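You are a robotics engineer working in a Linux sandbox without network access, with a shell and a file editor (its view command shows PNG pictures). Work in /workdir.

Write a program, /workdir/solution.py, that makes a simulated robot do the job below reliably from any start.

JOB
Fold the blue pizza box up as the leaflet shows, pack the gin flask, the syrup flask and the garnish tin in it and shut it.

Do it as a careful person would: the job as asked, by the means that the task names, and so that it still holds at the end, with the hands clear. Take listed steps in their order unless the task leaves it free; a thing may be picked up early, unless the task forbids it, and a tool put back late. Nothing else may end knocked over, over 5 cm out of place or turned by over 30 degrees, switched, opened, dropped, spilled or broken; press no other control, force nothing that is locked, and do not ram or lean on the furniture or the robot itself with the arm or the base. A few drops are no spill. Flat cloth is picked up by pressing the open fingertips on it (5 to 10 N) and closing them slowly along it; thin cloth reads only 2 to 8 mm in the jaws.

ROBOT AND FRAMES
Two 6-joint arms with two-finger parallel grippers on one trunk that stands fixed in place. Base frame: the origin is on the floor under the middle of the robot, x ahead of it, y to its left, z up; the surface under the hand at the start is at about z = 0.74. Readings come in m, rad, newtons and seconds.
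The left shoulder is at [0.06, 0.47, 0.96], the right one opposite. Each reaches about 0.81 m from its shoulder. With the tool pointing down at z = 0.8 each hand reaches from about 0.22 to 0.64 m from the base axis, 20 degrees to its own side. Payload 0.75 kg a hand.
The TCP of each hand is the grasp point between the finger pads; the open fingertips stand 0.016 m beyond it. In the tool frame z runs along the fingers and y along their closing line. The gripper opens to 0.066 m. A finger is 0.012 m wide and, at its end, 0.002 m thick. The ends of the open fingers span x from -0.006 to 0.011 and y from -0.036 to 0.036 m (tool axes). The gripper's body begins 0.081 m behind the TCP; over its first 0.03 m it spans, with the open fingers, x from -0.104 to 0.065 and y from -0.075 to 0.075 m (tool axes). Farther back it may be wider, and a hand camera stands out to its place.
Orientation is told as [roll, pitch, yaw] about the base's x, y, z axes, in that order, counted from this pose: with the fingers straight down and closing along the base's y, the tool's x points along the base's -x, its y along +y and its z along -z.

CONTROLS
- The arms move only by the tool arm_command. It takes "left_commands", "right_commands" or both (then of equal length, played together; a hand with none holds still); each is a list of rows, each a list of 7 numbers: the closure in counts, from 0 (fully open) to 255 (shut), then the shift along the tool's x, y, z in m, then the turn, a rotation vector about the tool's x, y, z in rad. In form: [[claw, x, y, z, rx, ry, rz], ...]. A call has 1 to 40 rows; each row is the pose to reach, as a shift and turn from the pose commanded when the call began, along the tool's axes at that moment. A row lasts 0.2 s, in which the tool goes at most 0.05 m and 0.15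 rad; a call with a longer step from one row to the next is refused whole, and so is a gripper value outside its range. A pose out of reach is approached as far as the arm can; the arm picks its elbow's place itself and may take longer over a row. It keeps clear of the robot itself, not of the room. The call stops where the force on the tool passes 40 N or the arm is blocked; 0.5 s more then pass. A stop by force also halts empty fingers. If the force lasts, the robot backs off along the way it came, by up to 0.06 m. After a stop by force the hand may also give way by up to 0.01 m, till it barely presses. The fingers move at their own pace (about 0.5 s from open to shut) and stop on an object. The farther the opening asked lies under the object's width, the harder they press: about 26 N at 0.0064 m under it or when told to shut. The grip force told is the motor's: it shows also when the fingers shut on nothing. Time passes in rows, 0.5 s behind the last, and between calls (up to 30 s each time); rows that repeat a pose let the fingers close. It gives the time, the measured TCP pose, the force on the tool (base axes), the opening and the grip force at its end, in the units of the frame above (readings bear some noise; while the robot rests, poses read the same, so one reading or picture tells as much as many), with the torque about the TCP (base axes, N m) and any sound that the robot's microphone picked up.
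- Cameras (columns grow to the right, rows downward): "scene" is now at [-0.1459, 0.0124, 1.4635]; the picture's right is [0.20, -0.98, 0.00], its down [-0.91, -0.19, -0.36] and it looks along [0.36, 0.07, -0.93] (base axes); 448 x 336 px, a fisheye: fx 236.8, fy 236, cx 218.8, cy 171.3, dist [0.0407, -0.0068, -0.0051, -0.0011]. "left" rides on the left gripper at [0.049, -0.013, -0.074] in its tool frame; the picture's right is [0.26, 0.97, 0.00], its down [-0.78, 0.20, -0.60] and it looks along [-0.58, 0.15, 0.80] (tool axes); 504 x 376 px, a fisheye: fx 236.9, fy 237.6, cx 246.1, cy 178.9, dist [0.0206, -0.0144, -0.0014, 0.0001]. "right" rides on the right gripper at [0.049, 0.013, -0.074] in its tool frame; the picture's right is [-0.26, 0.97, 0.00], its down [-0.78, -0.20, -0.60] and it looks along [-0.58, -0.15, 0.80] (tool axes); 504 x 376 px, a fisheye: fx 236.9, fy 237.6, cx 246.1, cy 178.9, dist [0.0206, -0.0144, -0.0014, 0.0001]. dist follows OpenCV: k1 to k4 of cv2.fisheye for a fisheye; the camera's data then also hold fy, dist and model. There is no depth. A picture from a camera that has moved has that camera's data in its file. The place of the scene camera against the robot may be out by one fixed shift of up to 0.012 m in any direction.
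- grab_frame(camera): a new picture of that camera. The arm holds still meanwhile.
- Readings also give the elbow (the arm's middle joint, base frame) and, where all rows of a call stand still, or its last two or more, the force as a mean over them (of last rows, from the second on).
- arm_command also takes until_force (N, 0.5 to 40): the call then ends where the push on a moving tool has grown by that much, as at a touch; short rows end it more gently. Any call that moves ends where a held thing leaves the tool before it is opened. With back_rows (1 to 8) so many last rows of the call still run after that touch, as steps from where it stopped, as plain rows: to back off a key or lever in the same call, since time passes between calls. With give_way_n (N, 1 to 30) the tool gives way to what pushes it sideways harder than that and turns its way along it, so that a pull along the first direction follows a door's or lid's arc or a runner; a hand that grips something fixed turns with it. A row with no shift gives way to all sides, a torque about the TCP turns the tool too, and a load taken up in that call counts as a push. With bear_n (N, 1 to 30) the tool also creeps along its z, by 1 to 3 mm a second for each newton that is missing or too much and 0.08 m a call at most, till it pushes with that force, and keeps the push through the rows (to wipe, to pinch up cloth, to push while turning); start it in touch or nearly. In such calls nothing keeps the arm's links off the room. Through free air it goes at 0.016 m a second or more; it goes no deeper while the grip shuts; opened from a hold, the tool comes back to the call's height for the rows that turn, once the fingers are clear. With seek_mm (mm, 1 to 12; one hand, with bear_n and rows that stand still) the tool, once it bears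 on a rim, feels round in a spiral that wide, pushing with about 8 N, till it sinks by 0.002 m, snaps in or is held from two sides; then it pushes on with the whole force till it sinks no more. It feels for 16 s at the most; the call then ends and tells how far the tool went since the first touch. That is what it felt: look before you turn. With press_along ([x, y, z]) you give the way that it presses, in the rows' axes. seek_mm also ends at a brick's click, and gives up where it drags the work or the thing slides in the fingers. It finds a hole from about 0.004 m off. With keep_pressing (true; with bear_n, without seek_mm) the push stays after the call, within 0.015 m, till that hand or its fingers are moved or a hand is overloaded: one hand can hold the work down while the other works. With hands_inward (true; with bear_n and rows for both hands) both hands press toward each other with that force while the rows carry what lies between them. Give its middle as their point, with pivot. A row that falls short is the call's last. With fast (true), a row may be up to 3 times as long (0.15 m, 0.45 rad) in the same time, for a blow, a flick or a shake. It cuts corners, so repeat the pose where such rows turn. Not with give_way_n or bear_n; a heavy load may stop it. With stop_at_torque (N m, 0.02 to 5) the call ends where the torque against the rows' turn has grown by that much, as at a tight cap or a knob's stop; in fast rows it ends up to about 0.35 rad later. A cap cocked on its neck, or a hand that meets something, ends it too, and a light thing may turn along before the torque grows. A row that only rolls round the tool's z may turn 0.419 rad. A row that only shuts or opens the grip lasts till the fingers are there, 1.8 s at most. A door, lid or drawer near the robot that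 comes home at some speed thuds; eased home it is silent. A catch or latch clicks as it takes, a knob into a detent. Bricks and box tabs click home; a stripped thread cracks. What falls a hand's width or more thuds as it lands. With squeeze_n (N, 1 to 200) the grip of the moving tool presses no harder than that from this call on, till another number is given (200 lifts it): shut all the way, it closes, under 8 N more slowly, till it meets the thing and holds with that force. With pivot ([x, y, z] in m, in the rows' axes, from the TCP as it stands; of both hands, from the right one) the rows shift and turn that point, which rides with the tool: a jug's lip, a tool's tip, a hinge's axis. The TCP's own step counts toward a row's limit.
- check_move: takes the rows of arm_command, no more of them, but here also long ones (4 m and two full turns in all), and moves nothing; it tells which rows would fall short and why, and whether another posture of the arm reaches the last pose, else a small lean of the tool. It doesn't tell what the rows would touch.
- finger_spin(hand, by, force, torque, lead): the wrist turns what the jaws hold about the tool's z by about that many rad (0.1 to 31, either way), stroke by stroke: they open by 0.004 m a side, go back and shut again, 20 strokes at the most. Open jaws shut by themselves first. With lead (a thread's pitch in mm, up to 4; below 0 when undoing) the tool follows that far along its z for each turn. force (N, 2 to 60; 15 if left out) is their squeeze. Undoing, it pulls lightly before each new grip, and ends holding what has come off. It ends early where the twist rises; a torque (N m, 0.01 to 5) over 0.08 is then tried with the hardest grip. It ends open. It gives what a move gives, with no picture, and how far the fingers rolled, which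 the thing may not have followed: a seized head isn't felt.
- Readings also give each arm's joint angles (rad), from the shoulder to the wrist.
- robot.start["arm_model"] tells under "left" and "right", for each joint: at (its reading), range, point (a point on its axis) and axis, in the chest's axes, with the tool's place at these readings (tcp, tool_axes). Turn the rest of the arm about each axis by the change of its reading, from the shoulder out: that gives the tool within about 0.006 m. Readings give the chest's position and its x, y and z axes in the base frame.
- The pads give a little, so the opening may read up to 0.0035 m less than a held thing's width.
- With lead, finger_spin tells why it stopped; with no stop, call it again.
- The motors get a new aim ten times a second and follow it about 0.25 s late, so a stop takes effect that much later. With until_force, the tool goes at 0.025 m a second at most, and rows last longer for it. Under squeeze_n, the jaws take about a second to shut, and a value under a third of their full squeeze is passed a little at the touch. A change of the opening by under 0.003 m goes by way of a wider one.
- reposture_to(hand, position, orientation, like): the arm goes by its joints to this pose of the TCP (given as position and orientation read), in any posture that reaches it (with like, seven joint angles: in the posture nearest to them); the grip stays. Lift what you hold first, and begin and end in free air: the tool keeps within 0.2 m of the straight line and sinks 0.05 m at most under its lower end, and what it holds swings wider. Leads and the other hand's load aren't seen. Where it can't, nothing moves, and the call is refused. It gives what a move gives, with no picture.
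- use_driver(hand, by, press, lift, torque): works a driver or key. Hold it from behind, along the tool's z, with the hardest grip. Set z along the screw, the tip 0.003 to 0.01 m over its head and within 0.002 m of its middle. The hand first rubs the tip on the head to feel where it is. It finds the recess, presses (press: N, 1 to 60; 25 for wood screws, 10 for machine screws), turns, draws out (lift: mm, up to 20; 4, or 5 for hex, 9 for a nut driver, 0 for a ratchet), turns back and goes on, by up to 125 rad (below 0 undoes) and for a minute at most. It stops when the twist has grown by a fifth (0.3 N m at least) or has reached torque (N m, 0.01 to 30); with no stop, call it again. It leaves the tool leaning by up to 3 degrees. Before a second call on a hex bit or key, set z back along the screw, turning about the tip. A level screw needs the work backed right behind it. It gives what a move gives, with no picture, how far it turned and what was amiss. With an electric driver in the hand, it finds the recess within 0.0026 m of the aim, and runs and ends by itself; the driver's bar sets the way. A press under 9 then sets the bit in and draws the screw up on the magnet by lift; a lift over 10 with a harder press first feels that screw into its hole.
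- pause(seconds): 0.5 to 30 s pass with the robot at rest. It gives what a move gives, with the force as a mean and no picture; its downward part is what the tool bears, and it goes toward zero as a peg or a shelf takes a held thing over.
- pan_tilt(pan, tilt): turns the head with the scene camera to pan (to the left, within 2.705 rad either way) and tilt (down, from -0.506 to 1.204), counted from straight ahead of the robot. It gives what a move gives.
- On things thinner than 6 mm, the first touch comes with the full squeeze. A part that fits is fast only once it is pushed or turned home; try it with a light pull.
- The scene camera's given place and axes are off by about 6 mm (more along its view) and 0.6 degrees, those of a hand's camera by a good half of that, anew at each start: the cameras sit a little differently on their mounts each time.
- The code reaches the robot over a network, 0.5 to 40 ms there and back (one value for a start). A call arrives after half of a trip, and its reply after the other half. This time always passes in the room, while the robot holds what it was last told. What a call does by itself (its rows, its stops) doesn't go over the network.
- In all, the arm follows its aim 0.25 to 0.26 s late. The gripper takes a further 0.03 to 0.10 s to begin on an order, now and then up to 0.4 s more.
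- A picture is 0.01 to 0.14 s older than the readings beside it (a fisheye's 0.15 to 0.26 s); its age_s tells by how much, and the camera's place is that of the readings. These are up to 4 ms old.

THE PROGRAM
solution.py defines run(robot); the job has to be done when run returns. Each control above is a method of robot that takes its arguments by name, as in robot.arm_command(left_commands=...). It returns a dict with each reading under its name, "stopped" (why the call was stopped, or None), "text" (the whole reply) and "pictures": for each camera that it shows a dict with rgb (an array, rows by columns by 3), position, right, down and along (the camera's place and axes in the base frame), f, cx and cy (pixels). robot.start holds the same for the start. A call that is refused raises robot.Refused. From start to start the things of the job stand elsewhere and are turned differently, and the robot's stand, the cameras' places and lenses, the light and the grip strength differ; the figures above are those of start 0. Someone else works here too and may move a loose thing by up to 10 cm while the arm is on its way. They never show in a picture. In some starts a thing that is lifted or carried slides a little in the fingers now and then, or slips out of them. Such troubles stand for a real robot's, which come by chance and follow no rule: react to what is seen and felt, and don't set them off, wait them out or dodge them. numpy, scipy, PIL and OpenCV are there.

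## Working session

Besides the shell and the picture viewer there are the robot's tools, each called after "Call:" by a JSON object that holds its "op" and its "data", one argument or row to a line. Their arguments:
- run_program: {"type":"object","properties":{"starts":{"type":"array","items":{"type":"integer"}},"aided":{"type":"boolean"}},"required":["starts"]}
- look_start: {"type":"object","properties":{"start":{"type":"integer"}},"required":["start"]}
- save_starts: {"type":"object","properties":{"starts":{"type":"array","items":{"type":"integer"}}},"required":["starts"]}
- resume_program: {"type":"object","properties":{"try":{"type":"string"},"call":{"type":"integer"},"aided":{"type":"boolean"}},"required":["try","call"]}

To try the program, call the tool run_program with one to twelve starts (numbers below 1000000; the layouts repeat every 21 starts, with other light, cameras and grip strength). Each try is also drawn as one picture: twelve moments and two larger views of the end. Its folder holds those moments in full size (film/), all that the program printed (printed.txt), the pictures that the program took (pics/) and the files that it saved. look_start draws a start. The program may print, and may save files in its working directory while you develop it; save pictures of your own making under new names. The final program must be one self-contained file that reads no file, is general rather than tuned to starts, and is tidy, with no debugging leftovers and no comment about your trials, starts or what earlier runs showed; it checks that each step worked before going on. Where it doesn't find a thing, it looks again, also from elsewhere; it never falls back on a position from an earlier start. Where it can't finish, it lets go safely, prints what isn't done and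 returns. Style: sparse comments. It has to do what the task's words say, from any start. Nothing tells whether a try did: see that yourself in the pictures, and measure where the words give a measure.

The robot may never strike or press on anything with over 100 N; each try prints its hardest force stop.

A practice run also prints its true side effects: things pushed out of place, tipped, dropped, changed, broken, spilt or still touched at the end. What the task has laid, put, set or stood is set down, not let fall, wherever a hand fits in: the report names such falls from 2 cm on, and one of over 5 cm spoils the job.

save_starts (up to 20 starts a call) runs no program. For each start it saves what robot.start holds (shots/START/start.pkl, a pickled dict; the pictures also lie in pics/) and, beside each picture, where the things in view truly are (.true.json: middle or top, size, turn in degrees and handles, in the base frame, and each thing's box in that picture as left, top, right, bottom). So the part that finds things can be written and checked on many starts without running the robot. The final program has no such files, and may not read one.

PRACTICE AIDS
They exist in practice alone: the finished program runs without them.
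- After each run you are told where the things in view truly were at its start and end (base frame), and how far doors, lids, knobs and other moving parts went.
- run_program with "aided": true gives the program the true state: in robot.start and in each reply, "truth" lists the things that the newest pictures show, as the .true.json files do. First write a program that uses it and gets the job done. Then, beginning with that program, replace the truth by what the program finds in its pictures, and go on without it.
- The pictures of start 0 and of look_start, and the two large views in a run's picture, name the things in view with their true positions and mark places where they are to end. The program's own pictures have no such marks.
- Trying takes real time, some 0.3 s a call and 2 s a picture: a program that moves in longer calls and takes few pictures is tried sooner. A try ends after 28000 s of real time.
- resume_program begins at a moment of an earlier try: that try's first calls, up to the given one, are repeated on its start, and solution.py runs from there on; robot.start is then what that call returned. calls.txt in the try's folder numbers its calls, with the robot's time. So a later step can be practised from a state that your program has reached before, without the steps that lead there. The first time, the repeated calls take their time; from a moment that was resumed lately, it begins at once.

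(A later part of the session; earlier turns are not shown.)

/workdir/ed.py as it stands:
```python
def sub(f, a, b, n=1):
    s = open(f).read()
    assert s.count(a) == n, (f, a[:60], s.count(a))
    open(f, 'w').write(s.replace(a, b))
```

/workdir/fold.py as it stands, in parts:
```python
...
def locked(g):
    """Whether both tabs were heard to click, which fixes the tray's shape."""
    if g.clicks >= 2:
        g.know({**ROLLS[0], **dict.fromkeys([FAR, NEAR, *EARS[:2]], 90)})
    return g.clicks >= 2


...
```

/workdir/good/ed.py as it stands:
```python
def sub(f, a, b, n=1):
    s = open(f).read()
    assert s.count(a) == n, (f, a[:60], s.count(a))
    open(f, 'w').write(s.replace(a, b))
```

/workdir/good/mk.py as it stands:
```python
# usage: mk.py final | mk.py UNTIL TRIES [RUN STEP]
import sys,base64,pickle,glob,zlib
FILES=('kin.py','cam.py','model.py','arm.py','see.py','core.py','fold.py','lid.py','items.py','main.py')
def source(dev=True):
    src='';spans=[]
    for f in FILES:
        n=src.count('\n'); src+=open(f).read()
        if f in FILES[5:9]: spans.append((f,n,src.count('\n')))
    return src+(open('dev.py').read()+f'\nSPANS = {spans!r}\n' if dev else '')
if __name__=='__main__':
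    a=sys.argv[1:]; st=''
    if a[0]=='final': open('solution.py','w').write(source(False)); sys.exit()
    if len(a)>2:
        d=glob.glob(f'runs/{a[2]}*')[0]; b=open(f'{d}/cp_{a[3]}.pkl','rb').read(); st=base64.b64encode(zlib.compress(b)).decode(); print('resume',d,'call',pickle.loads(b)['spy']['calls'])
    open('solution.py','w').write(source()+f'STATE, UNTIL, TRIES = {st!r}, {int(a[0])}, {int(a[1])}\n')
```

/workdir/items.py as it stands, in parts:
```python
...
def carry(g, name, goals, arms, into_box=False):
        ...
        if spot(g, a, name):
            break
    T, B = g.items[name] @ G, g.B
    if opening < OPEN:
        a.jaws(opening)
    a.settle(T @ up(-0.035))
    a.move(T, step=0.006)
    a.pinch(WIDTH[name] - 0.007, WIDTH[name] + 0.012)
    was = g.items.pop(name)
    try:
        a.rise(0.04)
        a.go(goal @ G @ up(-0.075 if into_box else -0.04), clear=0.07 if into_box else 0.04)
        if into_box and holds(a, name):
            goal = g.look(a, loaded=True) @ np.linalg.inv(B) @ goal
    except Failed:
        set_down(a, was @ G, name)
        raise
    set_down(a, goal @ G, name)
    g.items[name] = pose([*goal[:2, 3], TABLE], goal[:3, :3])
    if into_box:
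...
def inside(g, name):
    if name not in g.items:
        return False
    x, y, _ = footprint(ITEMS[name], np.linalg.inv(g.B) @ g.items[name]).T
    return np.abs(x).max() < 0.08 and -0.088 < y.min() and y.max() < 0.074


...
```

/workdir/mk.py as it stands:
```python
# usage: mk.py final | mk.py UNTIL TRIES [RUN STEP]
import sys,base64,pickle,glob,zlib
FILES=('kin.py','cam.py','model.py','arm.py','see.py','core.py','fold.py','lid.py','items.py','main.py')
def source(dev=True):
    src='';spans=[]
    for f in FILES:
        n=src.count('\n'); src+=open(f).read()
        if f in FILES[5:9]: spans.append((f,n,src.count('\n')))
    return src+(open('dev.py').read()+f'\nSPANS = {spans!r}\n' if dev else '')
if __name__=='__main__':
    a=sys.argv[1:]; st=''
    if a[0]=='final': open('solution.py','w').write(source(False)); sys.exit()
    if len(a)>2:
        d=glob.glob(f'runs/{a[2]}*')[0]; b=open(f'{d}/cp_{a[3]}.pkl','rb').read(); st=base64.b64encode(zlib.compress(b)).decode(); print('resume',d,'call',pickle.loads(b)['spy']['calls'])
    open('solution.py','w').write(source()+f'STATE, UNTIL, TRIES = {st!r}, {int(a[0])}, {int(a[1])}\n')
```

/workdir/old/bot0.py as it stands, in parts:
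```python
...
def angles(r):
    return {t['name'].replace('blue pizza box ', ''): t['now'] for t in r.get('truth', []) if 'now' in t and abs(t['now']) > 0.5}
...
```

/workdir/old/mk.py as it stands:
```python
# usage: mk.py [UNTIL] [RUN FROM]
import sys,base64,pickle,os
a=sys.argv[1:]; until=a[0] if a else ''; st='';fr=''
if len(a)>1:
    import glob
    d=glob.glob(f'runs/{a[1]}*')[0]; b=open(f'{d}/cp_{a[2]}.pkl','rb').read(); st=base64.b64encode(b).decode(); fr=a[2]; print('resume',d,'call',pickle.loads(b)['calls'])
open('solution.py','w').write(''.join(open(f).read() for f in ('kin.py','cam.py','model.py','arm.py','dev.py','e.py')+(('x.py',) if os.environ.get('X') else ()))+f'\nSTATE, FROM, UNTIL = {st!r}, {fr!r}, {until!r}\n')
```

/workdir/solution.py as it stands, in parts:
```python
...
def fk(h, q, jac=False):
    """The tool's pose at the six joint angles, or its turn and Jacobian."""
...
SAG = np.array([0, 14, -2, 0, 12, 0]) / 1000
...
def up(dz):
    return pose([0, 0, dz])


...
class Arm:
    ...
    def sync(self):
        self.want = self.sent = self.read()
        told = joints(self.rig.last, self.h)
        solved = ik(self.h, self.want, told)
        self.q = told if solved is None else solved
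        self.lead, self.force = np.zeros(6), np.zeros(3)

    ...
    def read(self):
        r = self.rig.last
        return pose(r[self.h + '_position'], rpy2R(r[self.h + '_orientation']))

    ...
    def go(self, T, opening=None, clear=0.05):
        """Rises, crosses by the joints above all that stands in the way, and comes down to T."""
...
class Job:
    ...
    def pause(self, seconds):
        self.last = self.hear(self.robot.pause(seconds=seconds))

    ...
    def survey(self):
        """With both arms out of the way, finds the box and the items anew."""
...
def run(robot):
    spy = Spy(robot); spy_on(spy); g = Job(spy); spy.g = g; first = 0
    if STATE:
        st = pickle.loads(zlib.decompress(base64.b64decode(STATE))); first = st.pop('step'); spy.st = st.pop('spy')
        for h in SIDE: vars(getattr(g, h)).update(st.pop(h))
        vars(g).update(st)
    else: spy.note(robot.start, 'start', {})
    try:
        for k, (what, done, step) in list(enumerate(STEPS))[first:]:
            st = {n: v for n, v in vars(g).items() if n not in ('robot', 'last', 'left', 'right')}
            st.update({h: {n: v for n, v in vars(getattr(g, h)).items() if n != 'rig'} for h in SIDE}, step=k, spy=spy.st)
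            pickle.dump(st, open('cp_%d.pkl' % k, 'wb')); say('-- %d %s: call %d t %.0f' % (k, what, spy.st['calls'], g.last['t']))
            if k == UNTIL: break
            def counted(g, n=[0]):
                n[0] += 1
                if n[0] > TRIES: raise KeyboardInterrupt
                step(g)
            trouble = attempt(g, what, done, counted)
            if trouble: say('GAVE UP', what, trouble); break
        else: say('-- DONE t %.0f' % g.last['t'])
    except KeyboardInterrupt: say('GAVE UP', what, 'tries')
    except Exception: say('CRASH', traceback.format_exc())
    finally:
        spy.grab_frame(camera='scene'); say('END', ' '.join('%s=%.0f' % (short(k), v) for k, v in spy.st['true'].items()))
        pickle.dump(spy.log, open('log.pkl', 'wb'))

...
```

```bash
cd /workdir && for s in 1010 1023 1015; do echo == $s; grep -n "FAILED\|GAVE\|CRASH\|DONE\|coax\|syr=\|gin=\|gar=\| item \|^-- 1[4-9]" runs/090_start$s/out.txt | cut -c1-170; done
```

```text
== 1010
1:#0  box=329,-241,-8,0 gin=393,144,102,0,11 syr=372,36,99,0,11 gar=528,18,-57,0,12
13:   item syr[-5 2 4] z0
18:#22 carry:71<make_room:222 l[9 288 43] o39 f29.8 syr=373,38,98,1,48
19:#23 carry:72<make_room:222 l[-97 373 50] o39 f29.8 syr=286,143,-6,5,55
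20:#24 set_down:94<carry:78 l[-99 374 44] o39 f29.8 syr=285,145,-7,5,50
21:#25 set_down:97<carry:78 l[-99 375 9] o39 f30.5 syr=284,145,-7,4,15
22:#26 set_down:98<carry:78 l[-100 375 7] o46 f0.0 syr=284,144,-7,0,11
25:   item syr[-7 2 7] z0
28:   item syr[-7 3 5] z0
32:#36 carry:68<make_room:227 l[-105 366 6] o40 f30.1 syr=278,145,-9,0,11
33:#37 carry:71<make_room:227 l[-105 366 46] o40 f29.9 syr=279,146,-8,1,50
34:#38 carry:72<make_room:227 l[-110 368 47] o40 f30.1 syr=273,149,-7,1,51
35:#39 set_down:94<carry:78 l[-111 369 43] o40 f30.4 syr=273,150,-7,0,47
36:#40 set_down:97<carry:78 l[-113 370 7] o40 f29.7 syr=271,150,-7,0,11
40:   item syr[-8 2 6] z0
43:   item gar[5 6 0] z-4
50:#54 carry:71<make_room:222 l[168 288 45] o47 f29.9 gar=526,19,-57,0,46
51:#55 carry:72<make_room:222 l[81 432 50] o47 f29.2 gar=457,166,-28,2,52
52:#56 set_down:94<carry:78 l[84 433 47] o47 f29.4 gar=461,166,-28,2,49
53:#57 set_down:94<carry:78 l[84 434 40] o47 f29.2 gar=460,167,-28,2,43
54:#58 set_down:97<carry:78 l[99 432 10] o47 f29.5 gar=475,162,-29,2,13
58:   item gar[4 12 0] z-6
272:#303 roll_front:318 l[-15 192 54] o66 f0.1 syr=280,73,-7,0,11
300:#332 hold:15<fold_back:37 l[-7 100 20] o8 f30.0 back=0.3 box=356,-44,-5,1 syr=284,107,-4,0,11
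307:#340 fold_back:50 l[-3 101 20] o8 f30.2 lid=-1.3 box=347,-37,-6,16 syr=284,117,-6,0,11
388:#428 hold:17<flatten_flap:112 l[-6 100 19] o8 f29.8 syr=284,120,-5,0,11
401:-- 14 pack the gin flask: call 442 t 853
407:   item gin[-4 -4 5] z0
413:#454 carry:68<pack:261 l[43 167 12] o39 f29.7 gin=393,139,102,0,11
414:#455 carry:71<pack:261 l[43 168 48] o39 f30.5 gin=393,141,102,0,48
415:#456 carry:72<pack:261 l[41 31 88] o39 f30.2 gin=396,-3,175,5,88
417:#459 set_down:94<carry:78 l[30 24 52] o39 f30.2 gin=386,-9,-180,4,52
418:#460 set_down:94<carry:78 l[29 24 50] o39 f30.1 gin=384,-10,180,4,50
419:#461 set_down:97<carry:78 l[27 18 15] o39 f30.0 gin=382,-16,179,3,16
420:#462 set_down:98<carry:78 l[26 17 12] o46 f0.1 gin=382,-17,179,0,14
423:   item gin[-4 2 4] z0
425:-- 15 pack the syrup flask: call 465 t 883
428:   item syr[2 1 4] z0
431:   item syr[-6 6 6] z0
437:#477 carry:68<pack:261 l[-74 143 10] o40 f29.9 syr=280,121,-6,0,11
438:#478 carry:71<pack:261 l[-75 143 50] o40 f30.7 syr=281,122,-6,0,51
439:#479 carry:72<pack:261 l[-35 37 82] o40 f30.3 syr=326,-4,-163,7,83
440:#480 carry:72<pack:261 l[-29 25 88] o40 f29.8 syr=328,-16,177,7,88
442:#483 set_down:94<carry:78 l[-35 32 45] o40 f30.2 syr=322,-9,-180,4,45
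443:#484 set_down:97<carry:78 l[-36 34 14] o40 f29.9 syr=321,-7,-180,3,15
444:#485 set_down:98<carry:78 l[-37 36 5] o47 f0.0 syr=321,-7,-180,0,14
447:   item syr[-4 0 6] z0
449:-- 16 pack the garnish tin: call 488 t 927
452:   item gar[1 5 0] z-5
459:#498 carry:71<pack:261 l[125 190 41] o46 f29.9 gar=473,161,-29,1,49
460:#499 carry:72<pack:261 l[-9 -27 82] o46 f29.0 gar=343,-56,-54,3,90
462:#502 set_down:94<carry:78 l[-1 -39 41] o46 f29.8 gar=351,-67,-52,2,48
464:#504 set_down:97<carry:78 l[2 -52 9] o46 f29.6 F[-13 23 8] gin=382,-17,-174,0,14 gar=354,-80,-52,3,16
465:#505 set_down:98<carry:78 l[2 -52 6] o54 f0.1 gin=384,-13,-168,0,14 gar=354,-80,-52,0,15
468:   item gar[2 3 0] z1
470:-- 17 tuck the wings in: call 508 t 952
475:#514 hold:15<tuck_wings:166 l[-5 100 22] o8 f29.9 box=357,-40,-4,0 gin=385,-30,-173,0,14 syr=324,-19,176,0,14 gar=350,-94,-57,0,15
499:#541 tuck_wings:200 l[-26 -28 127] o66 f0.3 r[24 -25 141] o66 f0.0 w+=110 w-=95 box=362,-39,-3,0 gin=390,-29,-172,0,14 syr=328,-18,177,0,14 gar=356,-94,-56,0,15
506:-- 18 shut the lid: call 548 t 1029
507:#549 shut:232 r[58 -2 102] o66 f0.1 lid=64 box=363,-36,-3,0 gin=390,-25,-172,0,14 syr=328,-15,177,0,14 gar=356,-91,-56,0,15
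520:-- DONE t 1070
== 1023
1:#0  box=363,-332,-6,0 gin=411,114,103,0,11 syr=588,-61,-165,0,11 gar=412,-70,-99,0,12
13:   item syr[5 -2 -1] z0
18:#22 carry:68<make_room:223 r[199 303 18] o42 f33.0 syr=589,-56,176,1,11
19:#23 carry:71<make_room:223 r[194 301 47] o42 f31.9 syr=585,-59,176,1,40
20:#24 carry:72<make_room:223 r[-47 362 48] o42 f31.8 syr=355,26,-137,1,42
21:#25 set_down:94<carry:78 r[-46 365 47] o42 f32.5 syr=356,30,-137,1,40
22:#26 set_down:97<carry:78 r[-52 383 17] o42 f32.0 syr=352,48,-138,1,11
24:#28 set_down:99<carry:78 r[-36 341 90] o66 f0.0 syr=350,44,-142,0,11
26:   item syr[4 4 -1] z0
30:   item syr[0 5 1] z0
35:#39 carry:68<make_room:224 l[-59 383 7] o39 f33.2 syr=347,41,-142,0,11
36:#40 carry:71<make_room:224 l[-60 386 47] o39 f32.8 syr=347,43,-142,0,50
37:#41 carry:72<make_room:224 l[98 492 44] o39 f32.8 syr=521,141,-91,1,49
38:#42 set_down:94<carry:78 l[99 492 39] o39 f33.7 syr=522,141,-91,1,44
39:#43 set_down:94<carry:78 l[98 489 39] o39 f32.4 syr=520,138,-92,2,45
40:#44 set_down:94<carry:78 l[101 487 46] o39 f32.7 syr=523,136,-92,2,51
41:#45 set_down:94<carry:78 l[99 490 41] o39 f33.2 syr=521,139,-92,2,46
42:#46 set_down:97<carry:78 l[104 491 7] o39 f32.7 syr=527,139,-92,2,12
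46:   item syr[-1 6 4] z0
49:   item gin[-4 5 1] z0
54:#58 carry:71<make_room:222 l[9 459 47] o39 f33.3 gin=412,117,103,1,51
55:#59 carry:72<make_room:222 l[6 476 47] o39 f32.7 gin=410,136,88,1,51
56:#60 set_down:94<carry:78 l[5 476 42] o39 f32.1 gin=410,136,88,1,46
57:#61 set_down:94<carry:78 l[5 473 44] o39 f33.8 gin=409,133,89,1,48
58:#62 set_down:97<carry:78 l[4 473 8] o39 f32.5 gin=408,133,89,1,12
62:   item gin[-5 5 1] z0
66:   item gar[3 0 0] z6
71:#75 carry:71<make_room:222 r[28 271 57] o46 f32.7 gar=415,-69,-99,1,54
72:#76 carry:72<make_room:222 r[-134 433 41] o46 f33.0 gar=275,105,-69,1,37
73:#77 set_down:94<carry:78 r[-135 434 35] o46 f33.3 gar=274,106,-69,1,31
74:#78 set_down:94<carry:78 r[-131 437 40] o46 f32.8 gar=278,109,-70,1,36
75:#79 set_down:97<carry:78 r[-131 456 16] o46 f33.2 gar=281,127,-70,1,12
79:   item gar[1 5 0] z8
432:-- 14 pack the gin flask: call 472 t 889
438:   item gin[-5 3 0] z0
443:#483 carry:71<pack:261 l[60 168 47] o39 f32.8 gin=408,134,89,0,51
444:#484 carry:72<pack:261 l[42 29 84] o39 f32.7 gin=393,-12,179,5,89
446:#487 set_down:94<carry:78 l[30 24 47] o39 f33.0 gin=381,-16,-179,3,52
447:#488 set_down:97<carry:78 l[30 19 12] o39 f32.7 gin=381,-21,-178,3,17
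448:#489 set_down:98<carry:78 l[29 18 9] o46 f0.2 gin=381,-22,-179,0,14
451:   item gin[-4 7 1] z0
453:-- 15 pack the syrup flask: call 492 t 918
456:   item syr[-1 7 2] z0
460:#499 carry:71<pack:261 l[163 180 45] o39 f33.0 syr=525,143,-91,1,46
461:#500 carry:72<pack:261 l[-30 38 82] o39 f33.1 syr=321,-9,179,5,80
463:#503 set_down:94<carry:78 l[-31 43 43] o39 f33.4 syr=320,-4,-179,4,40
465:#505 set_down:97<carry:78 l[-32 32 17] o39 f33.0 syr=319,-15,-180,2,15
469:   item syr[-2 3 2] z0
471:-- 16 pack the garnish tin: call 509 t 943
474:   item gar[-2 0 0] z-2
481:#519 carry:71<pack:261 l[-73 150 53] o46 f32.9 gar=278,125,-73,0,55
482:#520 carry:72<pack:261 l[-8 -31 83] o46 f33.0 gar=336,-62,-42,3,86
484:#523 set_down:94<carry:78 l[0 -39 42] o46 f32.9 gar=345,-70,-41,4,45
485:#524 set_down:97<carry:78 l[7 -52 14] o46 f32.3 gar=351,-82,-41,4,16
486:#525 set_down:98<carry:78 l[6 -49 6] o54 f0.1 gin=384,-16,-170,0,14 gar=351,-83,-41,0,15
489:   item gar[2 6 0] z1
491:-- 17 tuck the wings in: call 528 t 966
498:#536 tuck_wings:172 l[40 99 54] o66 f0.2 box=353,-37,0,0 syr=318,-19,-179,0,14 gar=351,-88,-41,0,15
511:#551 tuck_wings:200 l[-16 -24 132] o66 f0.3 r[21 -23 142] o66 f0.8 s+=92 s-=92 w-=111 w+=114 box=355,-34,2,0 gar=354,-85,-40,0,15
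512:#552 tuck_wings:201 l[-12 -8 115] o66 f0.2 r[20 -6 125] o66 f1.6 w-=114 lid=53 w+=116 syr=320,-16,-178,0,14
513:#553 tuck_wings:202 l[-51 -11 116] o66 f0.1 r[47 -9 125] o66 f0.0 w-=89 w+=90 box=361,-32,1,0 syr=325,-14,-178,0,14 gar=359,-83,-40,0,15
517:#558 look:87<tuck_wings:206 gin=391,-16,-169,0,14
519:-- 18 shut the lid: call 558 t 1030
534:-- DONE t 1073
== 1015
1:#0  box=445,-97,13,0 gin=304,135,140,0,11 syr=336,238,76,0,11 gar=448,203,19,0,12
13:   item gin[2 -11 -5] z0
17:#21 carry:71<make_room:222 l[-76 251 47] o40 f26.1 gin=307,130,139,0,52
18:#22 carry:72<make_room:222 l[-92 277 48] o40 f26.3 gin=308,163,-85,8,51
19:#23 set_down:94<carry:78 l[-92 278 42] o40 f25.5 gin=308,165,-85,8,45
20:#24 set_down:97<carry:78 l[-92 280 8] o40 f25.6 gin=308,167,-83,3,12
21:#25 set_down:98<carry:78 l[-93 282 5] o47 f0.1 gin=308,166,-82,0,11
24:   item gin[8 -12 -4] z0
401:-- 14 pack the gin flask: call 446 t 866
407:   item gin[6 -17 -5] z0
411:#456 carry:68<pack:261 l[-51 179 8] o40 f26.3 gin=310,162,-84,0,11
412:#457 carry:71<pack:261 l[-53 180 49] o39 f25.8 gin=307,163,-83,1,51
413:#458 carry:72<pack:261 l[32 37 82] o39 f25.2 gin=393,19,-177,8,87
415:#461 set_down:94<carry:78 l[35 27 36] o39 f25.7 gin=397,9,179,4,41
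417:#463 set_down:94<carry:78 l[32 24 42] o39 f25.3 gin=395,6,180,4,46
418:#464 set_down:94<carry:78 l[36 24 45] o39 f25.6 gin=399,6,180,4,49
419:#465 set_down:97<carry:78 l[40 19 10] o39 f25.0 gin=403,2,-179,1,14
423:   item gin[4 -12 -3] z0
427:   item gin[4 -18 -4] z0
433:#478 carry:68<pack:264 l[45 26 17] o40 f26.0 gin=412,3,-179,0,14
434:#479 carry:71<pack:264 l[43 28 50] o40 f26.3 gin=409,5,-179,1,47
435:#480 carry:72<pack:264 l[35 130 53] o40 f25.0 box=360,-8,5,0 gin=389,133,-148,15,52
436:#481 set_down:94<carry:78 l[36 130 50] o40 f24.9 gin=390,132,-147,18,49
437:#482 set_down:94<carry:78 l[36 129 49] o40 f24.9 gin=393,130,-147,20,48
438:#483 set_down:97<carry:78 l[39 136 16] o40 f24.2 back=34 box=363,-15,3,0 gin=400,132,-145,9,15
439:#484 set_down:98<carry:78 l[37 139 10] o47 f0.0 gin=402,133,-143,0,11
442:   item gin[8 -16 -5] z0
445:   item gin[5 -10 -4] z0
448:#493 carry:68<pack:261 l[47 140 8] o40 f25.1 gin=405,137,-141,0,11
449:#494 carry:71<pack:261 l[45 142 46] o40 f26.4 gin=403,138,-142,0,49
450:#495 carry:72<pack:261 l[26 16 83] o40 f25.7 gin=391,12,-177,2,88
452:#498 set_down:94<carry:78 l[36 25 39] o40 f26.1 gin=401,22,-176,4,43
453:#499 set_down:94<carry:78 l[33 24 37] o40 f25.4 gin=399,21,-176,4,40
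454:#500 set_down:94<carry:78 l[35 25 42] o40 f25.6 gin=401,22,-176,5,45
455:#501 set_down:97<carry:78 l[38 18 11] o40 f25.1 gin=404,16,-177,3,15
456:#502 set_down:98<carry:78 l[38 18 8] o46 f0.2 gin=404,15,-177,0,14
459:   item gin[3 -12 -4] z0
461:-- 15 pack the syrup flask: call 505 t 939
464:   item syr[8 -5 -7] z0
470:#514 carry:68<pack:261 l[3 246 7] o40 f26.4 syr=336,243,77,0,11
471:#515 carry:71<pack:261 l[4 245 50] o40 f26.3 syr=336,241,77,0,53
472:#516 carry:72<pack:261 l[-32 22 84] o40 f26.5 syr=334,-1,-175,8,87
474:#519 set_down:94<carry:78 l[-26 11 45] o40 f25.7 syr=341,-11,-175,7,48
476:#521 set_down:94<carry:78 l[-27 13 47] o40 f25.8 syr=340,-10,-175,7,51
477:#522 set_down:94<carry:78 l[-28 8 48] o40 f26.2 syr=339,-15,-176,6,52
478:#523 set_down:97<carry:78 l[-29 7 12] o40 f25.8 syr=339,-15,-176,6,17
479:#524 set_down:98<carry:78 l[-29 9 7] o47 f0.1 syr=339,-15,-176,0,14
482:   item syr[3 -12 -4] z0
484:-- 16 pack the garnish tin: call 527 t 969
487:   item gar[0 -10 0] z7
491:#534 carry:68<pack:261 l[100 201 15] o47 f25.6 gar=451,206,20,0,12
492:#535 carry:71<pack:261 l[98 202 57] o47 f25.6 gar=448,206,20,1,54
493:#536 carry:72<pack:261 l[-16 -44 80] o47 f26.2 gar=354,-41,-13,1,80
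495:#539 set_down:94<carry:78 l[-4 -54 45] o47 f25.9 gar=367,-51,-14,3,44
496:#540 set_down:94<carry:78 l[-9 -56 40] o47 f25.9 gar=363,-53,-14,3,39
497:#541 set_down:94<carry:78 l[-9 -58 47] o47 f26.4 gar=362,-55,-15,3,46
498:#542 set_down:94<carry:78 l[-4 -56 48] o47 f25.7 gar=367,-53,-14,3,46
499:#543 set_down:97<carry:78 l[5 -69 16] o47 f25.9 gar=377,-65,-14,1,15
503:   item gar[-3 -16 0] z8
505:-- 17 tuck the wings in: call 547 t 995
510:#553 tuck_wings:172 l[15 104 19] o66 f0.0 gar=377,-68,-14,0,15
511:#554 tuck_wings:173 l[14 105 19] o66 f0.1 box=364,-18,3,0 gin=404,12,-177,0,14 syr=339,-18,-176,0,14
525:#570 tuck_wings:200 l[-29 -61 146] o66 f0.6 F[-23 24 -1] r[17 -36 145] o66 f0.3 F[30 7 -5] w-=116 lid=35 w+=116 box=361,-18,3,0 syr=336,-17,-176,0,14
527:#572 tuck_wings:202 l[-47 -33 122] o66 f0.0 r[30 -6 119] o66 f0.1 back=90 w-=88 lid=55 w+=87 box=367,-19,5,0 syr=342,-19,-174,0,14 gar=383,-69,-12,0,15
528:#573 tuck_wings:203 l[-51 -32 232] o66 f0.1 gin=407,14,-175,0,14
532:-- 18 shut the lid: call 577 t 1059
544:#591 shut:244 r[39 21 125] o66 f0.0 box=364,-20,4,0 gin=404,12,-176,0,14 gar=380,-70,-12,0,15
548:-- DONE t 1102
```

```bash
cd /workdir && sed -n 396,446p runs/090_start1015/out.txt | cut -c1-200; cat lid.py; grep -n "flap\|inner" model.py
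```

```text
#440 flatten_flap:125 r[1 -253 115] o26 f1.2 flap=147
#441 flatten_flap:128 r[4 -245 120] o18 f1.4 flap=160
#443 flatten_flap:131 r[5 -248 112] o66 f0.1 flap=93
#444 flatten_flap:132 r[5 -331 166] o66 f0.0
   see #446 look:89<flatten_flap:133 163/166 odd2 local[0 -7 2] world[-1 -5] 0 flap:94(93) UNSURE
-- 14 pack the gin flask: call 446 t 866
#447 release:22<pack:252 l[9 80 29] o30 f0.1
#448 release:23<pack:252 l[8 79 93] o30 f0.1
#449 park:49<pack:254 r[-111 -423 330] o66 f0.0 back=36
#450 carry:60<pack:261 l[-72 186 97] o66 f0.1
   items #452 spot:39<carry:61 gin[11 -17 -7] syr[16 -16 4]
   item gin[6 -17 -5] z0
#453 carry:66<pack:261 l[-57 174 50] o66 f0.0
#454 carry:66<pack:261 l[-59 180 43] o66 f0.1
#455 carry:67<pack:261 l[-53 180 8] o66 f0.0
#456 carry:68<pack:261 l[-51 179 8] o40 f26.3 gin=310,162,-84,0,11
#457 carry:71<pack:261 l[-53 180 49] o39 f25.8 gin=307,163,-83,1,51
#458 carry:72<pack:261 l[32 37 82] o39 f25.2 gin=393,19,-177,8,87
   see #460 look:89<carry:74 91/92 odd13 local[-2 -8 -6] world[-2 -6] -1 flap:101(93)
#461 set_down:94<carry:78 l[35 27 36] o39 f25.7 gin=397,9,179,4,41
#462 set_down:94<carry:78 l[33 26 35] o39 f25.3
#463 set_down:94<carry:78 l[32 24 42] o39 f25.3 gin=395,6,180,4,46
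#464 set_down:94<carry:78 l[36 24 45] o39 f25.6 gin=399,6,180,4,49
#465 set_down:97<carry:78 l[40 19 10] o39 f25.0 gin=403,2,-179,1,14
#466 set_down:98<carry:78 l[37 19 5] o46 f0.1
#467 set_down:99<carry:78 l[33 36 93] o66 f0.1
   items #469 spot:39<carry:82 gin[5 -15 -1]
   item gin[4 -12 -3] z0
   see #469 spot:43<carry:82 116/129 odd11 local[-2 -9 -4] world[-3 -7] -2 flap:102(93)
#470 carry:60<pack:264 l[23 36 99] o66 f0.2
   items #472 spot:39<carry:61 gin[5 -21 -1]
   item gin[4 -18 -4] z0
#473 carry:66<pack:264 l[42 27 55] o66 f0.0
#474 carry:66<pack:264 l[40 27 48] o66 f0.1
#475 carry:66<pack:264 l[37 28 46] o66 f0.0
#476 carry:66<pack:264 l[37 28 47] o66 f0.0
#477 carry:67<pack:264 l[44 26 18] o66 f0.1 box=363,-30,-1,0
#478 carry:68<pack:264 l[45 26 17] o40 f26.0 gin=412,3,-179,0,14
#479 carry:71<pack:264 l[43 28 50] o40 f26.3 gin=409,5,-179,1,47
#480 carry:72<pack:264 l[35 130 53] o40 f25.0 box=360,-8,5,0 gin=389,133,-148,15,52
#481 set_down:94<carry:78 l[36 130 50] o40 f24.9 gin=390,132,-147,18,49
#482 set_down:94<carry:78 l[36 129 49] o40 f24.9 gin=393,130,-147,20,48
#483 set_down:97<carry:78 l[39 136 16] o40 f24.2 back=34 box=363,-15,3,0 gin=400,132,-145,9,15
#484 set_down:98<carry:78 l[37 139 10] o47 f0.0 gin=402,133,-143,0,11
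#485 set_down:99<carry:78 l[22 131 98] o66 f0.1
   items #487 spot:39<carry:82 gin[9 -19 -7] gar[18 -17 0]
   item gin[8 -16 -5] z0
#488 carry:60<pack:261 l[41 148 88] o66 f0.0
   items #490 spot:39<carry:61 gin[6 -10 -7] gar[12 -11 0]
   item gin[5 -10 -4] z0
#491 carry:66<pack:261 l[42 148 42] o66 f0.0


def hold(g, place=LID_PLACE):
    """The left hand takes the tray by its front wall, if it has not, and keeps it at the place."""
    a = g.left
    if g.held is None:
        H = lambda z: hand([0, 93, z], aim(90, 0, 10))
        a.finger(0)
        a.go(g.B @ H(75), 0.045)
        B = g.look(a)
        a.move(B @ H(75), B @ H(24), step=0.012)
        a.pinch(0.005, 0.014)
        g.held = a.want
    g.B, g.held = station(place), station(place) @ np.linalg.inv(g.B) @ g.held
    a.move(g.held, step=0.008, turn=0.04)
    a.move(a.want, push=(0, 0, -4))
    a.rest()


def release(g):
    if g.held is not None:
        g.left.jaws(0.03)
        g.left.rise(0.06)
        g.held = None


def swung(yaw):
    """The lid's working place, turned about the middle of the front wall."""
    x, y, _ = LID_PLACE
    return x + 0.093 * sin(yaw), y + 0.093 * (1 - cos(yaw)), yaw


def fold_back(g):
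    """The left hand tips the tray to lift the lid's end; the right forks the lid there and swings it up."""
    a, holder = g.right, g.left
    g.park(a)
    hold(g)
    B, flat = g.B, holder.want
    a.finger(0)
    a.go(B @ hand([0, -135, 75], aim(0)), OPEN)
    A = g.look(a, needed=False)
    # An ear that stands out would meet the rising wall edge on.
    a.move(*[A @ hand([0, y, z], aim(0)) for y, z in ((-130, 22), (-81, 22), (-88, 70))], step=0.008)
    tipped = lambda t: B @ twist([0, 0, 0, -D(t), 0, 0], [0, 0.098, 0]) @ np.linalg.inv(B) @ flat
    fork = lambda t: axes([0, sin(t), cos(t)], [0, cos(t), -sin(t)])
    arc = lambda t, r=208: A @ hand([0, -96.5 - r * cos(t), r * sin(t)], fork(t - 14), -33)
    a.finger(-33)
    a.go(pose([0, -0.125, 0.018]) @ arc(25), OPEN)
    more = max(0, 18 - 0.6 * g.angles['back'])
    holder.move(tipped(more / 2), tipped(more), turn=0.05)
    a.move(arc(25), step=0.015)
    holder.move(tipped(more / 2), tipped(-4), turn=0.05)
    holder.move(holder.want, push=(0, 0, -4))
    holder.rest()
    g.expect({'back': 35}, {'back': 15}, {'back': 0}, doubt=6)
    g.doubt['lid'] = 3
    a.move(*map(arc, (32, 40, 50, 60, 70, 80, 90, 97)), step=0.015)
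    g.pause(8)
    a.move(*map(arc, (85, 70, 55, 38)), arc(38, 310), step=0.025)
    g.look(a, needed=False)
    g.watch()


def fold_wing(g, s):
    """Turns the wing in a loose fork, so that the lid is left free."""
    a, part = g.right, ('wing', s)
    hold(g, swung(-3 if s > 0 else 10))
    z = np.array([-s * sin(12), cos(12), 0])
    R = axes([0, 0, 1], z)
    wing = lambda t: B @ panel_frames({**g.angles, part: t})[part]
    P = lambda t, slack=0, out=0: wing(t) @ hand([112 * s, -313, 1.5] + (20 - out) * z, R @ Rz(-s * D(slack)))
    B, t0 = g.B, g.angles[part]
    a.finger(0)
    a.go(up(0.035) @ P(t0, 0, 60), 0.05)
    a.settle(up(0.035) @ P(t0, 0, 45))
    B, t0 = g.look(a), g.angles[part]
    a.move(P(t0, 0, 45), P(t0), step=0.012)
    a.jaws(0.009, 3)
    g.expect({part: 56}, {part: 28}, {part: t0})
    a.move(*[P(t, 21) for t in np.linspace(t0, 105, 9)], turn=0.08)
    g.pause(5)
    a.move(P(90, 21), P(75, 21), P(60, 5), turn=0.12)
    a.jaws(0.03)
    a.move(P(60, 0, 60), step=0.015)
    a.move(up(0.02) @ P(60, 0, 75), opening=OPEN)
    g.look(a)


def fold_flap(g):
    a = g.right
    hold(g)
    P = lambda t, out=0: B @ panel_frames({**g.angles, 'flap': t})['flap'] @ hand([0, -352 - out, 1.5], axes([0, 0, 1], [0, 1, 0]))
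    B, t0 = g.B, g.angles['flap']
    a.finger(0)
    a.go(up(0.035) @ P(t0, 55), OPEN)
    a.settle(up(0.035) @ P(t0, 40))
    B, t0 = g.look(a), g.angles['flap']
    a.move(P(t0, 40), P(t0), step=0.012)
    a.pinch()
    g.expect({'flap': 72}, {'flap': 35}, {'flap': t0})
    a.move(*map(P, np.linspace(t0, 124, 11)[1:]), turn=0.08)
    g.pause(10)
    a.move(P(110), P(95), P(75), turn=0.12)
    a.jaws(0.03)
    a.move(P(75, 45), step=0.015)
    g.watch()


def flatten_flap(g):
    """Squeezes the flap toward the lid, so that it springs back to no less than a right angle."""
    a = g.right
    hold(g)
    lid = lambda: B @ panel_frames(g.angles)['lid']
    tilted = lambda tilt: axes([0, -sin(tilt), cos(tilt)], [0, cos(tilt), sin(tilt)])
    P = lambda s, z, width, tilt=0: lid() @ hand([0, -330.8 + s, z], tilted(tilt), -width / 2)
    B = g.B
    a.finger(-33)
    a.go(P(-50, -15, 66, 20), OPEN)
    a.settle(P(-30, -15, 66, 20))
    B = g.look(a, needed=False)
    a.finger(-22)
    a.move(P(-25, -12, 44, 20), opening=0.044, hold=2)
    a.settle(P(-10, -12, 44, 20), 0.003)
    g.expect({'flap': 94}, {'flap': 72})
    a.move(P(5, -12, 44, 20), P(18, -9, 40, 20), P(30, -2, 32, 15), P(42, 3, 26, 8),
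           opening=[0.044, 0.04, 0.032, 0.026], step=0.004, push=lid()[:3, 1] * 4)
    a.finger(-9)
    a.move(P(48, 3, 22, 3), P(50, 3, 18), opening=[0.022, 0.017], step=0.003, hold=2)
    g.pause(10)
    a.finger(-33)
    a.move(P(50, -5, 66), opening=OPEN, step=0.008, hold=2)
    a.move(P(-30, -8, 66), P(-50, -8, 66), step=0.02)
    g.look(a, needed=False)


def lid_angles(t, bent=0):
    """How the back wall and the lid share a swing of t in all."""
    bend = max(bent, np.clip((t - 36) / 7, 0, 6))
    return {'back': min(90, t - bend), 'lid': max(bend, t - 90)}


def corner(t, x, s=1, off=0, bent=0):
    """One finger behind the lid, swung by t, and the other outside its wing at x."""
    F = panel_frames(lid_angles(t, bent))['lid']
    e = np.interp(t, (36, 90, 120, 180), (5, 15, 32, 50)) if s > 0 else 92
    R = axes(Rx(-D(max(t, 42))) @ [-60.2, 0, -27 * s], [0, cos(e), -sin(e)])
    return hand(apply(F, np.array([s * (x - 60), -267.6 + 20 * (s < 0), -off - 1]) / 1000) * 1000, R, 33 * s)


def from_front(x, y, z, dip):
    return hand([x, y, z], axes([1, 0, 0], [0, -cos(dip), -sin(dip)]))


def swing(g):
    return g.angles['back'] + g.angles['lid']


WINGS_IN = {('wing', 1): 88, ('wing', -1): 88}
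SPRUNG = {'back': 46, 'lid': 22}


def tuck_wings(g):
    """Swings the lid over against a finger that stops the tray, and squeezes both wings in between the walls."""
    a, b = g.right, g.left
    if not is_at(g, LID_PLACE, 0.012, 4):
        hold(g)
        release(g)
    b.finger(0)
    b.go(g.B @ from_front(25, 150, 80, 40), OPEN)
    b.settle(g.B @ from_front(25, 125, 50, 40))
    B = g.look(b)
    b.move(B @ from_front(25, 108, 36, 40), B @ from_front(25, 99, 36, 40), step=0.005)
    b.rest()
    A, t0, bent = g.B, swing(g), g.angles['lid']
    a.finger(33)
    a.go(pose([0, -0.1, 0.01]) @ A @ corner(t0, 116, 1, 15, bent), OPEN)
    a.move(A @ corner(t0, 116, 1, 15, bent), step=0.015)
    g.expect(lid_angles(124), lid_angles(136), SPRUNG, lid_angles(t0, bent), doubt=6)
    a.move(*[A @ corner(t, 116, bent=bent) for t in np.linspace(t0 + 5, 128, 8)], step=0.015)
    g.pause(5)
    b.move(*[B @ from_front(25, y, z, 40) for y, z in ((115, 38), (145, 90), (145, 220))], step=0.02)
    b.finger(-33)
    T = up(0.08) @ g.B @ corner(124, 125, -1, 5)
    b.go(pose([0, 0.06, 0]) @ T)
    b.move(T)
    B, t0 = g.look(b), swing(g)
    shift, turn = apart(g.B, A)
    if t0 < 112 or shift > 0.02 or turn > D(7):
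        raise Failed('the lid did not come over squarely')
    A = A @ pose((corner(128, 116) - corner(t0, 116))[:3, 3] * [0, 1, 1])
    b.settle(up(0.02) @ B @ corner(t0, 125, -1))
    b.move(B @ corner(t0, 125, -1), step=0.008)

    def both(way, x, inward, on, step):
        F = lambda s: B[:3, :3] @ [-s * inward, on * cos(way[0]), -on * sin(way[0])]
        together({a: ([A @ corner(t, x) for t in way], F(1)), b: ([B @ corner(t, x, -1) for t in way], F(-1))}, step)

    g.expect({**lid_angles(143), **WINGS_IN}, *[{**lid, **dict.fromkeys(WINGS_IN, 56)} for lid in (lid_angles(140), SPRUNG)], doubt=6)
    both([t0], 104, 1, 0.5, 0.004)
    both([t0], 76, 10, 0.5, 0.004)
    both(np.linspace(t0, 143, 5)[1:], 76, 10, 2, 0.005)
    both([143], 104, 0, 0, 0.008)
    b.rise(0.11)
    b.move(pose([0, 0.17, 0]) @ b.want)
    b.go(g.B @ hand([0, 170, 130], aim(0, 0, 20)))
    g.look(b)
    if not tucked(g):
        raise Failed('a wing stayed outside')


def tucked(g):
    return swing(g) > 134 and min(map(g.angles.get, WINGS_IN)) > 76


def shut(g):
    """Lowers the lid while the left fingertips steer its flap behind the front wall, and presses it home."""
    a, b = g.right, g.left
    a.finger(33)
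    A = a.want @ np.linalg.inv(corner(143, 104))
    if a.parked():
        a.go(g.B @ corner(swing(g), 110, off=45), OPEN)
        A = g.look(a)
        a.move(A @ corner(swing(g), 110, off=10), step=0.01)
    t0 = np.clip(swing(g), 158, 168)

    def steer(t, out=0):
        _, y, z = apply(panel_frames({**lid_angles(t), 'flap': 102})['flap'], [0, -0.359, 0]) * 1000
        return B @ from_front(0, y + out, max(z, 66), 25)

    B = g.B
    b.finger(0)
    a.move(*[A @ corner(t, 104) for t in np.linspace(swing(g), t0, 3)], step=0.008, push=(0, 0, -2))
    g.expect(lid_angles(t0), doubt=4)
    b.go(steer(t0, 70), OPEN)
    b.settle(steer(t0, 40))
    B = g.look(b, needed=False)
    b.move(steer(t0, 15), steer(t0), step=0.005)
    g.expect(lid_angles(179), lid_angles(166), doubt=4)
    way = np.linspace(t0, 171, 5)[1:]
    together({a: ([A @ corner(t, 104) for t in way], (0, 0, -4)), b: (list(map(steer, way)), (0, 0, 0))}, 0.004)
    b.move(steer(171, 25), up(0.04) @ steer(171, 70), step=0.01)
    a.move(A @ corner(176, 104), A @ corner(180, 108), push=(0, 0, -14), step=0.005)
    g.pause(10)
    a.rise(0.08)
    g.look(b)
    g.park()
30:    out['inner'] = ('top', (0, 154.3), (0, 1), mirrored([(88.3, 154.3), (86.3, 202)]))
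33:    out['flap'] = ('lid', (0, -330.8), (0, -1), mirrored([(69.4, -372), (81.4, -330.8)]))
96:        out.append(Prism('inner', [(x - 19, 202), (x + 19, 202), (x + 16, 205), (x - 16, 205)], 0, 3, [-1] * 4 + [1, 1], [1.5]))
```

```bash
cd /workdir && python3 - <<'E'
from ed import sub
sub('items.py',"y.max() < 0.074","y.max() < 0.081")
sub('items.py',"""    was = g.items.pop(name)
""","""    was, clear = g.items.pop(name), 0.07 if locked(g) else 0.04
""")
sub('items.py',"a.go(goal @ G @ up(-0.075 if into_box else -0.04), clear=0.07 if into_box else 0.04)","a.go(goal @ G @ up(-0.075 if into_box else -0.04), clear=clear)")
E
grep -n "def locked" -A6 fold.py; tail -2 runs/089_start1010/calls.txt runs/089_start1023/calls.txt
cat > pre.py <<'E'
# append a hook that adapts a saved state to another try's end
import sys
s=open('solution.py').read()
s=s.replace("        vars(g).update(st)\n","        vars(g).update(st); PRE(g)\n")
s+='''
def PRE(g):
    g.last = g.robot.pause(seconds=0.5); g.held = g.view = None; g.laid = {'gin flask', 'garnish tin'}
    for a in g.left, g.right: a.sync(); a.sent = fk(a.h, a.q - SAG / 2); a.grip = 0
    g.survey()
'''
open('solution.py','w').write(s)
E
python3 mk.py 99 8 090_start1023 14 && python3 pre.py
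```

```text
353:def locked(g):
354-    """Whether both tabs were heard to click, which fixes the tray's shape."""
355-    if g.clicks >= 2:
356-        g.know({**ROLLS[0], **dict.fromkeys([FAR, NEAR, *EARS[:2]], 90)})
357-    return g.clicks >= 2
358-
359-
resume runs/090_start1023 call 472tail: option used in invalid context -- 2
```

```bash
cd /workdir && python3 - <<'E'
from ed import sub
sub('items.py',"0.07 if locked(g) else 0.04","0.07 if g.angles['front'] > 80 else 0.04")
E
for s in 1010 1023; do tail -n 2 runs/089_start$s/calls.txt; done; python3 mk.py 99 8 090_start1023 14 && python3 pre.py
```

```text
469 893.4 s grab_frame
470 893.6 s grab_frame
535 996.1 s grab_frame
536 996.4 s grab_frame
resume runs/090_start1023 call 472
```

Call:
{"op": "resume_program", "data": {
  "try": "089_start1023",
  "call": 536,
  "aided": true
}}

```text
start 1023: the program ran to its end; ended at 1165 s after 97 calls; force stops 1, the hardest at 40 N; side effects: none; picture: runs/091_start1023/film.png
truly, at the start (base frame, m): blue pizza box middle [0.363, -0.332, 0.741], turned 174.0 degrees; gin flask middle [0.411, 0.114, 0.751], turned 103.0 degrees; blue pizza box inside top [0.363, -0.334, 0.743], turned 174.0 degrees; syrup flask middle [0.588, -0.061, 0.751], turned -165.0 degrees; garnish tin middle [0.412, -0.07, 0.752], turned -99.0 degrees; blue pizza box left side middle [0.48, -0.345, 0.741], turned to 0.0 degrees (shut 90.0, open 0.0); blue pizza box left back ear middle [0.467, -0.466, 0.741], turned to 0.0 degrees (shut 90.0, open 0.0); blue pizza box back wall middle [0.351, -0.454, 0.741], turned to -0.0 degrees (shut 90.0, open 0.0); blue pizza box left front ear middle [0.492, -0.223, 0.741], turned to -0.0 degrees (shut 90.0,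 open 0.0); blue pizza box front wall middle [0.376, -0.211, 0.741], turned to -0.0 degrees (shut 90.0, open 0.0); leaflet middle [0.681, -0.395, 0.873], turned -89.0 degrees; blue pizza box wall top middle [0.379, -0.182, 0.741], turned to -0.0 degrees (shut 90.0, open 0.0); blue pizza box right side middle [0.247, -0.32, 0.741], turned to 0.0 degrees (shut 90.0, open 0.0); blue pizza box inner wall middle [0.382, -0.154, 0.741], turned to 0.0 degrees (shut 90.0, open 0.0); blue pizza box right back ear middle [0.234, -0.441, 0.741], turned to 0.0 degrees (shut 90.0, open 0.0); blue pizza box right front ear middle [0.26, -0.198, 0.741], turned to -0.0 degrees (shut 90.0, open 0.0)
truly, at the end (base frame, m): blue pizza box middle [0.357, -0.034, 0.741], turned -178.0 degrees; blue pizza box inside top [0.357, -0.035, 0.743], turned -178.0 degrees; riser tube middle [0.49, 0.43, 0.831], turned -90.0 degrees; blue pizza box wall top middle [0.355, 0.06, 0.793], turned to 80.8 degrees (shut 90.0, open 0.0); siphon spout middle [0.492, 0.33, 0.778], turned -90.0 degrees; blue pizza box front wall middle [0.355, 0.063, 0.767], turned to 89.5 degrees (shut 90.0, open 0.0); blue pizza box inner wall middle [0.355, 0.056, 0.768], turned to 98.2 degrees (shut 90.0, open 0.0); drying block middle [0.49, 0.38, 0.76], turned -90.0 degrees; blue pizza box back wall middle [0.36, -0.13, 0.767], turned to 90.5 degrees (shut 90.0, open 0.0); blue pizza box lid middle [0.357, -0.038, 0.789], turned to 91.6 degrees (shut 90.0, open 0.0)
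truly, parts that move: blue pizza box left side turns from 90 (shut) to 0 (open) degrees: 0 at the start, 0 to 159.7 on the way, 90.8 at the end; blue pizza box left back ear turns from 90 (shut) to 0 (open) degrees: 0 at the start, -74 to 155.1 on the way, 92.1 at the end; blue pizza box back wall turns from 90 (shut) to 0 (open) degrees: -0 at the start, -2.6 to 90.6 on the way, 90.5 at the end; blue pizza box left front ear turns from 90 (shut) to 0 (open) degrees: -0 at the start, -74.1 to 143.7 on the way, 89.6 at the end; blue pizza box front wall turns from 90 (shut) to 0 (open) degrees: -0 at the start, -4.5 to 90.5 on the way, 89.5 at the end; blue pizza box wall top turns from 90 (shut) to 0 (open) degrees: -0 at the start, -0.1 to 98.1 on the way, 80.8 at the end; blue pizza box right side turns from 90 (shut) to 0 (open) degrees: 0 at the start, 0 to 157.2 on the way, 91.4 at the end; blue pizza box inner wall turns from 90 (shut) to 0 (open) degrees: 0 at the start, 0 to 110.1 on the way, 98.2 at the end
```

```bash
cd /workdir && head -n 75 runs/091_start1023/out.txt | cut -c1-170; tail -n 3 runs/091_start1023/out.txt; python3 mk.py 99 8 090_start1010 14 && python3 pre.py
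```

```text
#473  flap=96 box=357,-33,1,0 gin=388,-18,-174,0,14 syr=616,3,-161,0,11 gar=353,-83,-39,0,15
   see #476 watch:101<survey:106 236/242 odd2 local[1 1 0] world[1 1] -1 
   items #477 survey:110 gin[3 0 4] syr[0 -3 1] gar[2 -1 0]
-- 14 pack the gin flask: call 477 t 1000
-- 15 pack the syrup flask: call 477 t 1000
#478 coax:193<pack:266 l[239 69 88] o66 f0.1 back=32
   items #480 spot:39<coax:194 syr[6 -12 1]
   item syr[-2 -7 -1] z0
#481 coax:199<pack:266 l[241 69 89] o9 f0.1
#482 coax:200<pack:266 l[253 40 40] o9 f0.1
#483 coax:200<pack:266 l[253 35 39] o9 f0.0
#484 coax:201<pack:266 l[257 31 26] o9 f0.0
#485 coax:202<pack:266 l[201 70 9] o9 f0.0
#486 coax:204<pack:266 l[202 69 37] o9 f0.0
#487 coax:205<pack:266 l[190 93 88] o66 f0.0
   items #489 spot:39<coax:206 syr[12 -21 1]
   item syr[2 -13 0] z0
#490 coax:193<pack:266 l[237 75 89] o66 f0.1
   items #492 spot:39<coax:194 syr[3 -9 1]
   item syr[-3 -5 -1] z0
#493 coax:199<pack:266 l[238 76 88] o8 f0.2
#494 coax:200<pack:266 l[248 59 41] o8 f0.0
#495 coax:201<pack:266 l[250 57 26] o8 f0.1
#496 coax:202<pack:266 l[179 93 29] o8 f0.0 syr=547,40,-161,0,11
#497 coax:204<pack:266 l[173 97 38] o8 f0.1 syr=543,43,-160,0,11
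#498 coax:205<pack:266 l[162 120 92] o66 f0.0
   items #500 spot:39<coax:206 syr[7 -16 0]
   item syr[1 -11 -2] z0
#501 carry:60<pack:261 l[177 106 79] o66 f0.1
   items #503 spot:39<carry:61 syr[1 -7 0]
   item syr[-2 -3 1] z0
#504 carry:66<pack:261 l[179 92 40] o66 f0.2
#505 carry:66<pack:261 l[176 92 39] o66 f0.0
#506 carry:66<pack:261 l[175 93 38] o66 f0.0
#507 carry:66<pack:261 l[177 94 37] o66 f0.1
#508 carry:67<pack:261 l[185 76 12] o66 f0.0
#509 carry:68<pack:261 l[186 75 13] o40 f32.7 syr=540,42,-160,0,11
#510 carry:71<pack:261 l[184 76 48] o40 f32.7 syr=538,42,-160,1,46
#511 carry:72<pack:261 l[-28 63 80] o40 f32.7 syr=326,26,179,1,76
   see #513 look:89<carry:74 100/100 odd3 local[0 1 -1] world[0 1] -0 
#514 set_down:94<carry:78 l[-30 40 45] o39 f31.4 syr=324,7,-178,18,41
#515 set_down:94<carry:78 l[-34 40 42] o39 f31.2 syr=320,8,-178,18,37
#516 set_down:97<carry:78 l[-28 22 19] o40 f31.7 syr=326,-12,-178,3,15
#517 set_down:98<carry:78 l[-32 23 10] o46 f0.4 syr=326,-13,-178,0,14
#518 set_down:99<carry:78 l[-32 67 87] o66 f0.0 syr=323,-10,-176,0,14
   items #520 spot:39<carry:82 syr[-1 -14 -4] gin[0 -4 4] gar[2 -7 0]
   item syr[-1 -7 1] z0
   see #520 spot:43<carry:82 165/165 odd4 local[2 1 0] world[1 1] 0 
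-- 16 pack the garnish tin: call 520 t 1060
-- 17 tuck the wings in: call 520 t 1060
#521 tuck_wings:169 l[28 151 82] o66 f0.1
#522 tuck_wings:170 l[30 124 53] o66 f0.0
#523 tuck_wings:170 l[25 127 48] o66 f0.1
#524 tuck_wings:170 l[25 126 48] o66 f0.1
#525 tuck_wings:170 l[27 124 54] o66 f0.1
   see #527 look:89<tuck_wings:171 142/145 odd14 local[9 -6 11] world[5 -3] -0 
#528 tuck_wings:172 l[35 98 52] o66 f0.1 box=358,-38,1,0 gin=388,-23,-174,0,14 syr=324,-16,-176,0,14 gar=353,-88,-39,0,15
#529 tuck_wings:173 l[35 98 51] o66 f0.0
#530 tuck_wings:176 r[56 -350 84] o66 f0.2
#531 tuck_wings:177 r[57 -249 74] o66 f0.0
#532 tuck_wings:179 r[59 -27 139] o66 f0.0 back=90 lid=40
#534 tuck_wings:181 l[40 153 237] o66 f0.1
#535 tuck_wings:184 l[-62 17 219] o66 f0.2
#536 tuck_wings:185 l[-63 -42 219] o66 f0.1 lid=42
   see #538 look:89<tuck_wings:186 151/153 odd5 local[4 8 1] world[4 6] 0 back:95(90) lid:37(42)
#539 tuck_wings:191 l[-68 -22 147] o66 f0.0
#540 tuck_wings:191 l[-66 -22 148] o66 f0.1
#541 tuck_wings:192 l[-66 -22 130] o66 f0.1
#542 tuck_wings:199 l[-42 -23 129] o66 f0.1 r[49 -26 136] o66 f0.1 w+=59
#543 tuck_wings:200 l[-14 -26 129] o66 f0.0 r[20 -28 138] o66 f0.0 F[26 8 -6] s+=92 s-=92 w-=113 w+=119 box=355,-34,0,0 gin=386,-19,-174,0,14 syr=321,-11,-176,0,14 gar=35
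#544 tuck_wings:201 l[-12 -10 114] o66 f0.1 r[19 -12 123] o66 f0.6 w-=115 lid=52
#545 tuck_wings:202 l[-43 -12 114] o66 f0.0 r[47 -13 122] o66 f0.0 w-=90 w+=90
#546 tuck_wings:203 l[-45 -13 224] o66 f0.0
#547 tuck_wings:204 l[-46 157 231] o66 f0.1
#548 tuck_wings:205 l[-29 171 135] o66 f0.1
#568 park:49<shut:246 r[-124 -351 327] o66 f0.1
-- DONE t 1165
END s+=91 e+-=92 back=90 e++=90 front=90 top=81 s-=91 inner=98 e--=92 e-+=90 w-=88 lid=92 w+=88 flap=96
resume runs/090_start1010 call 442
```

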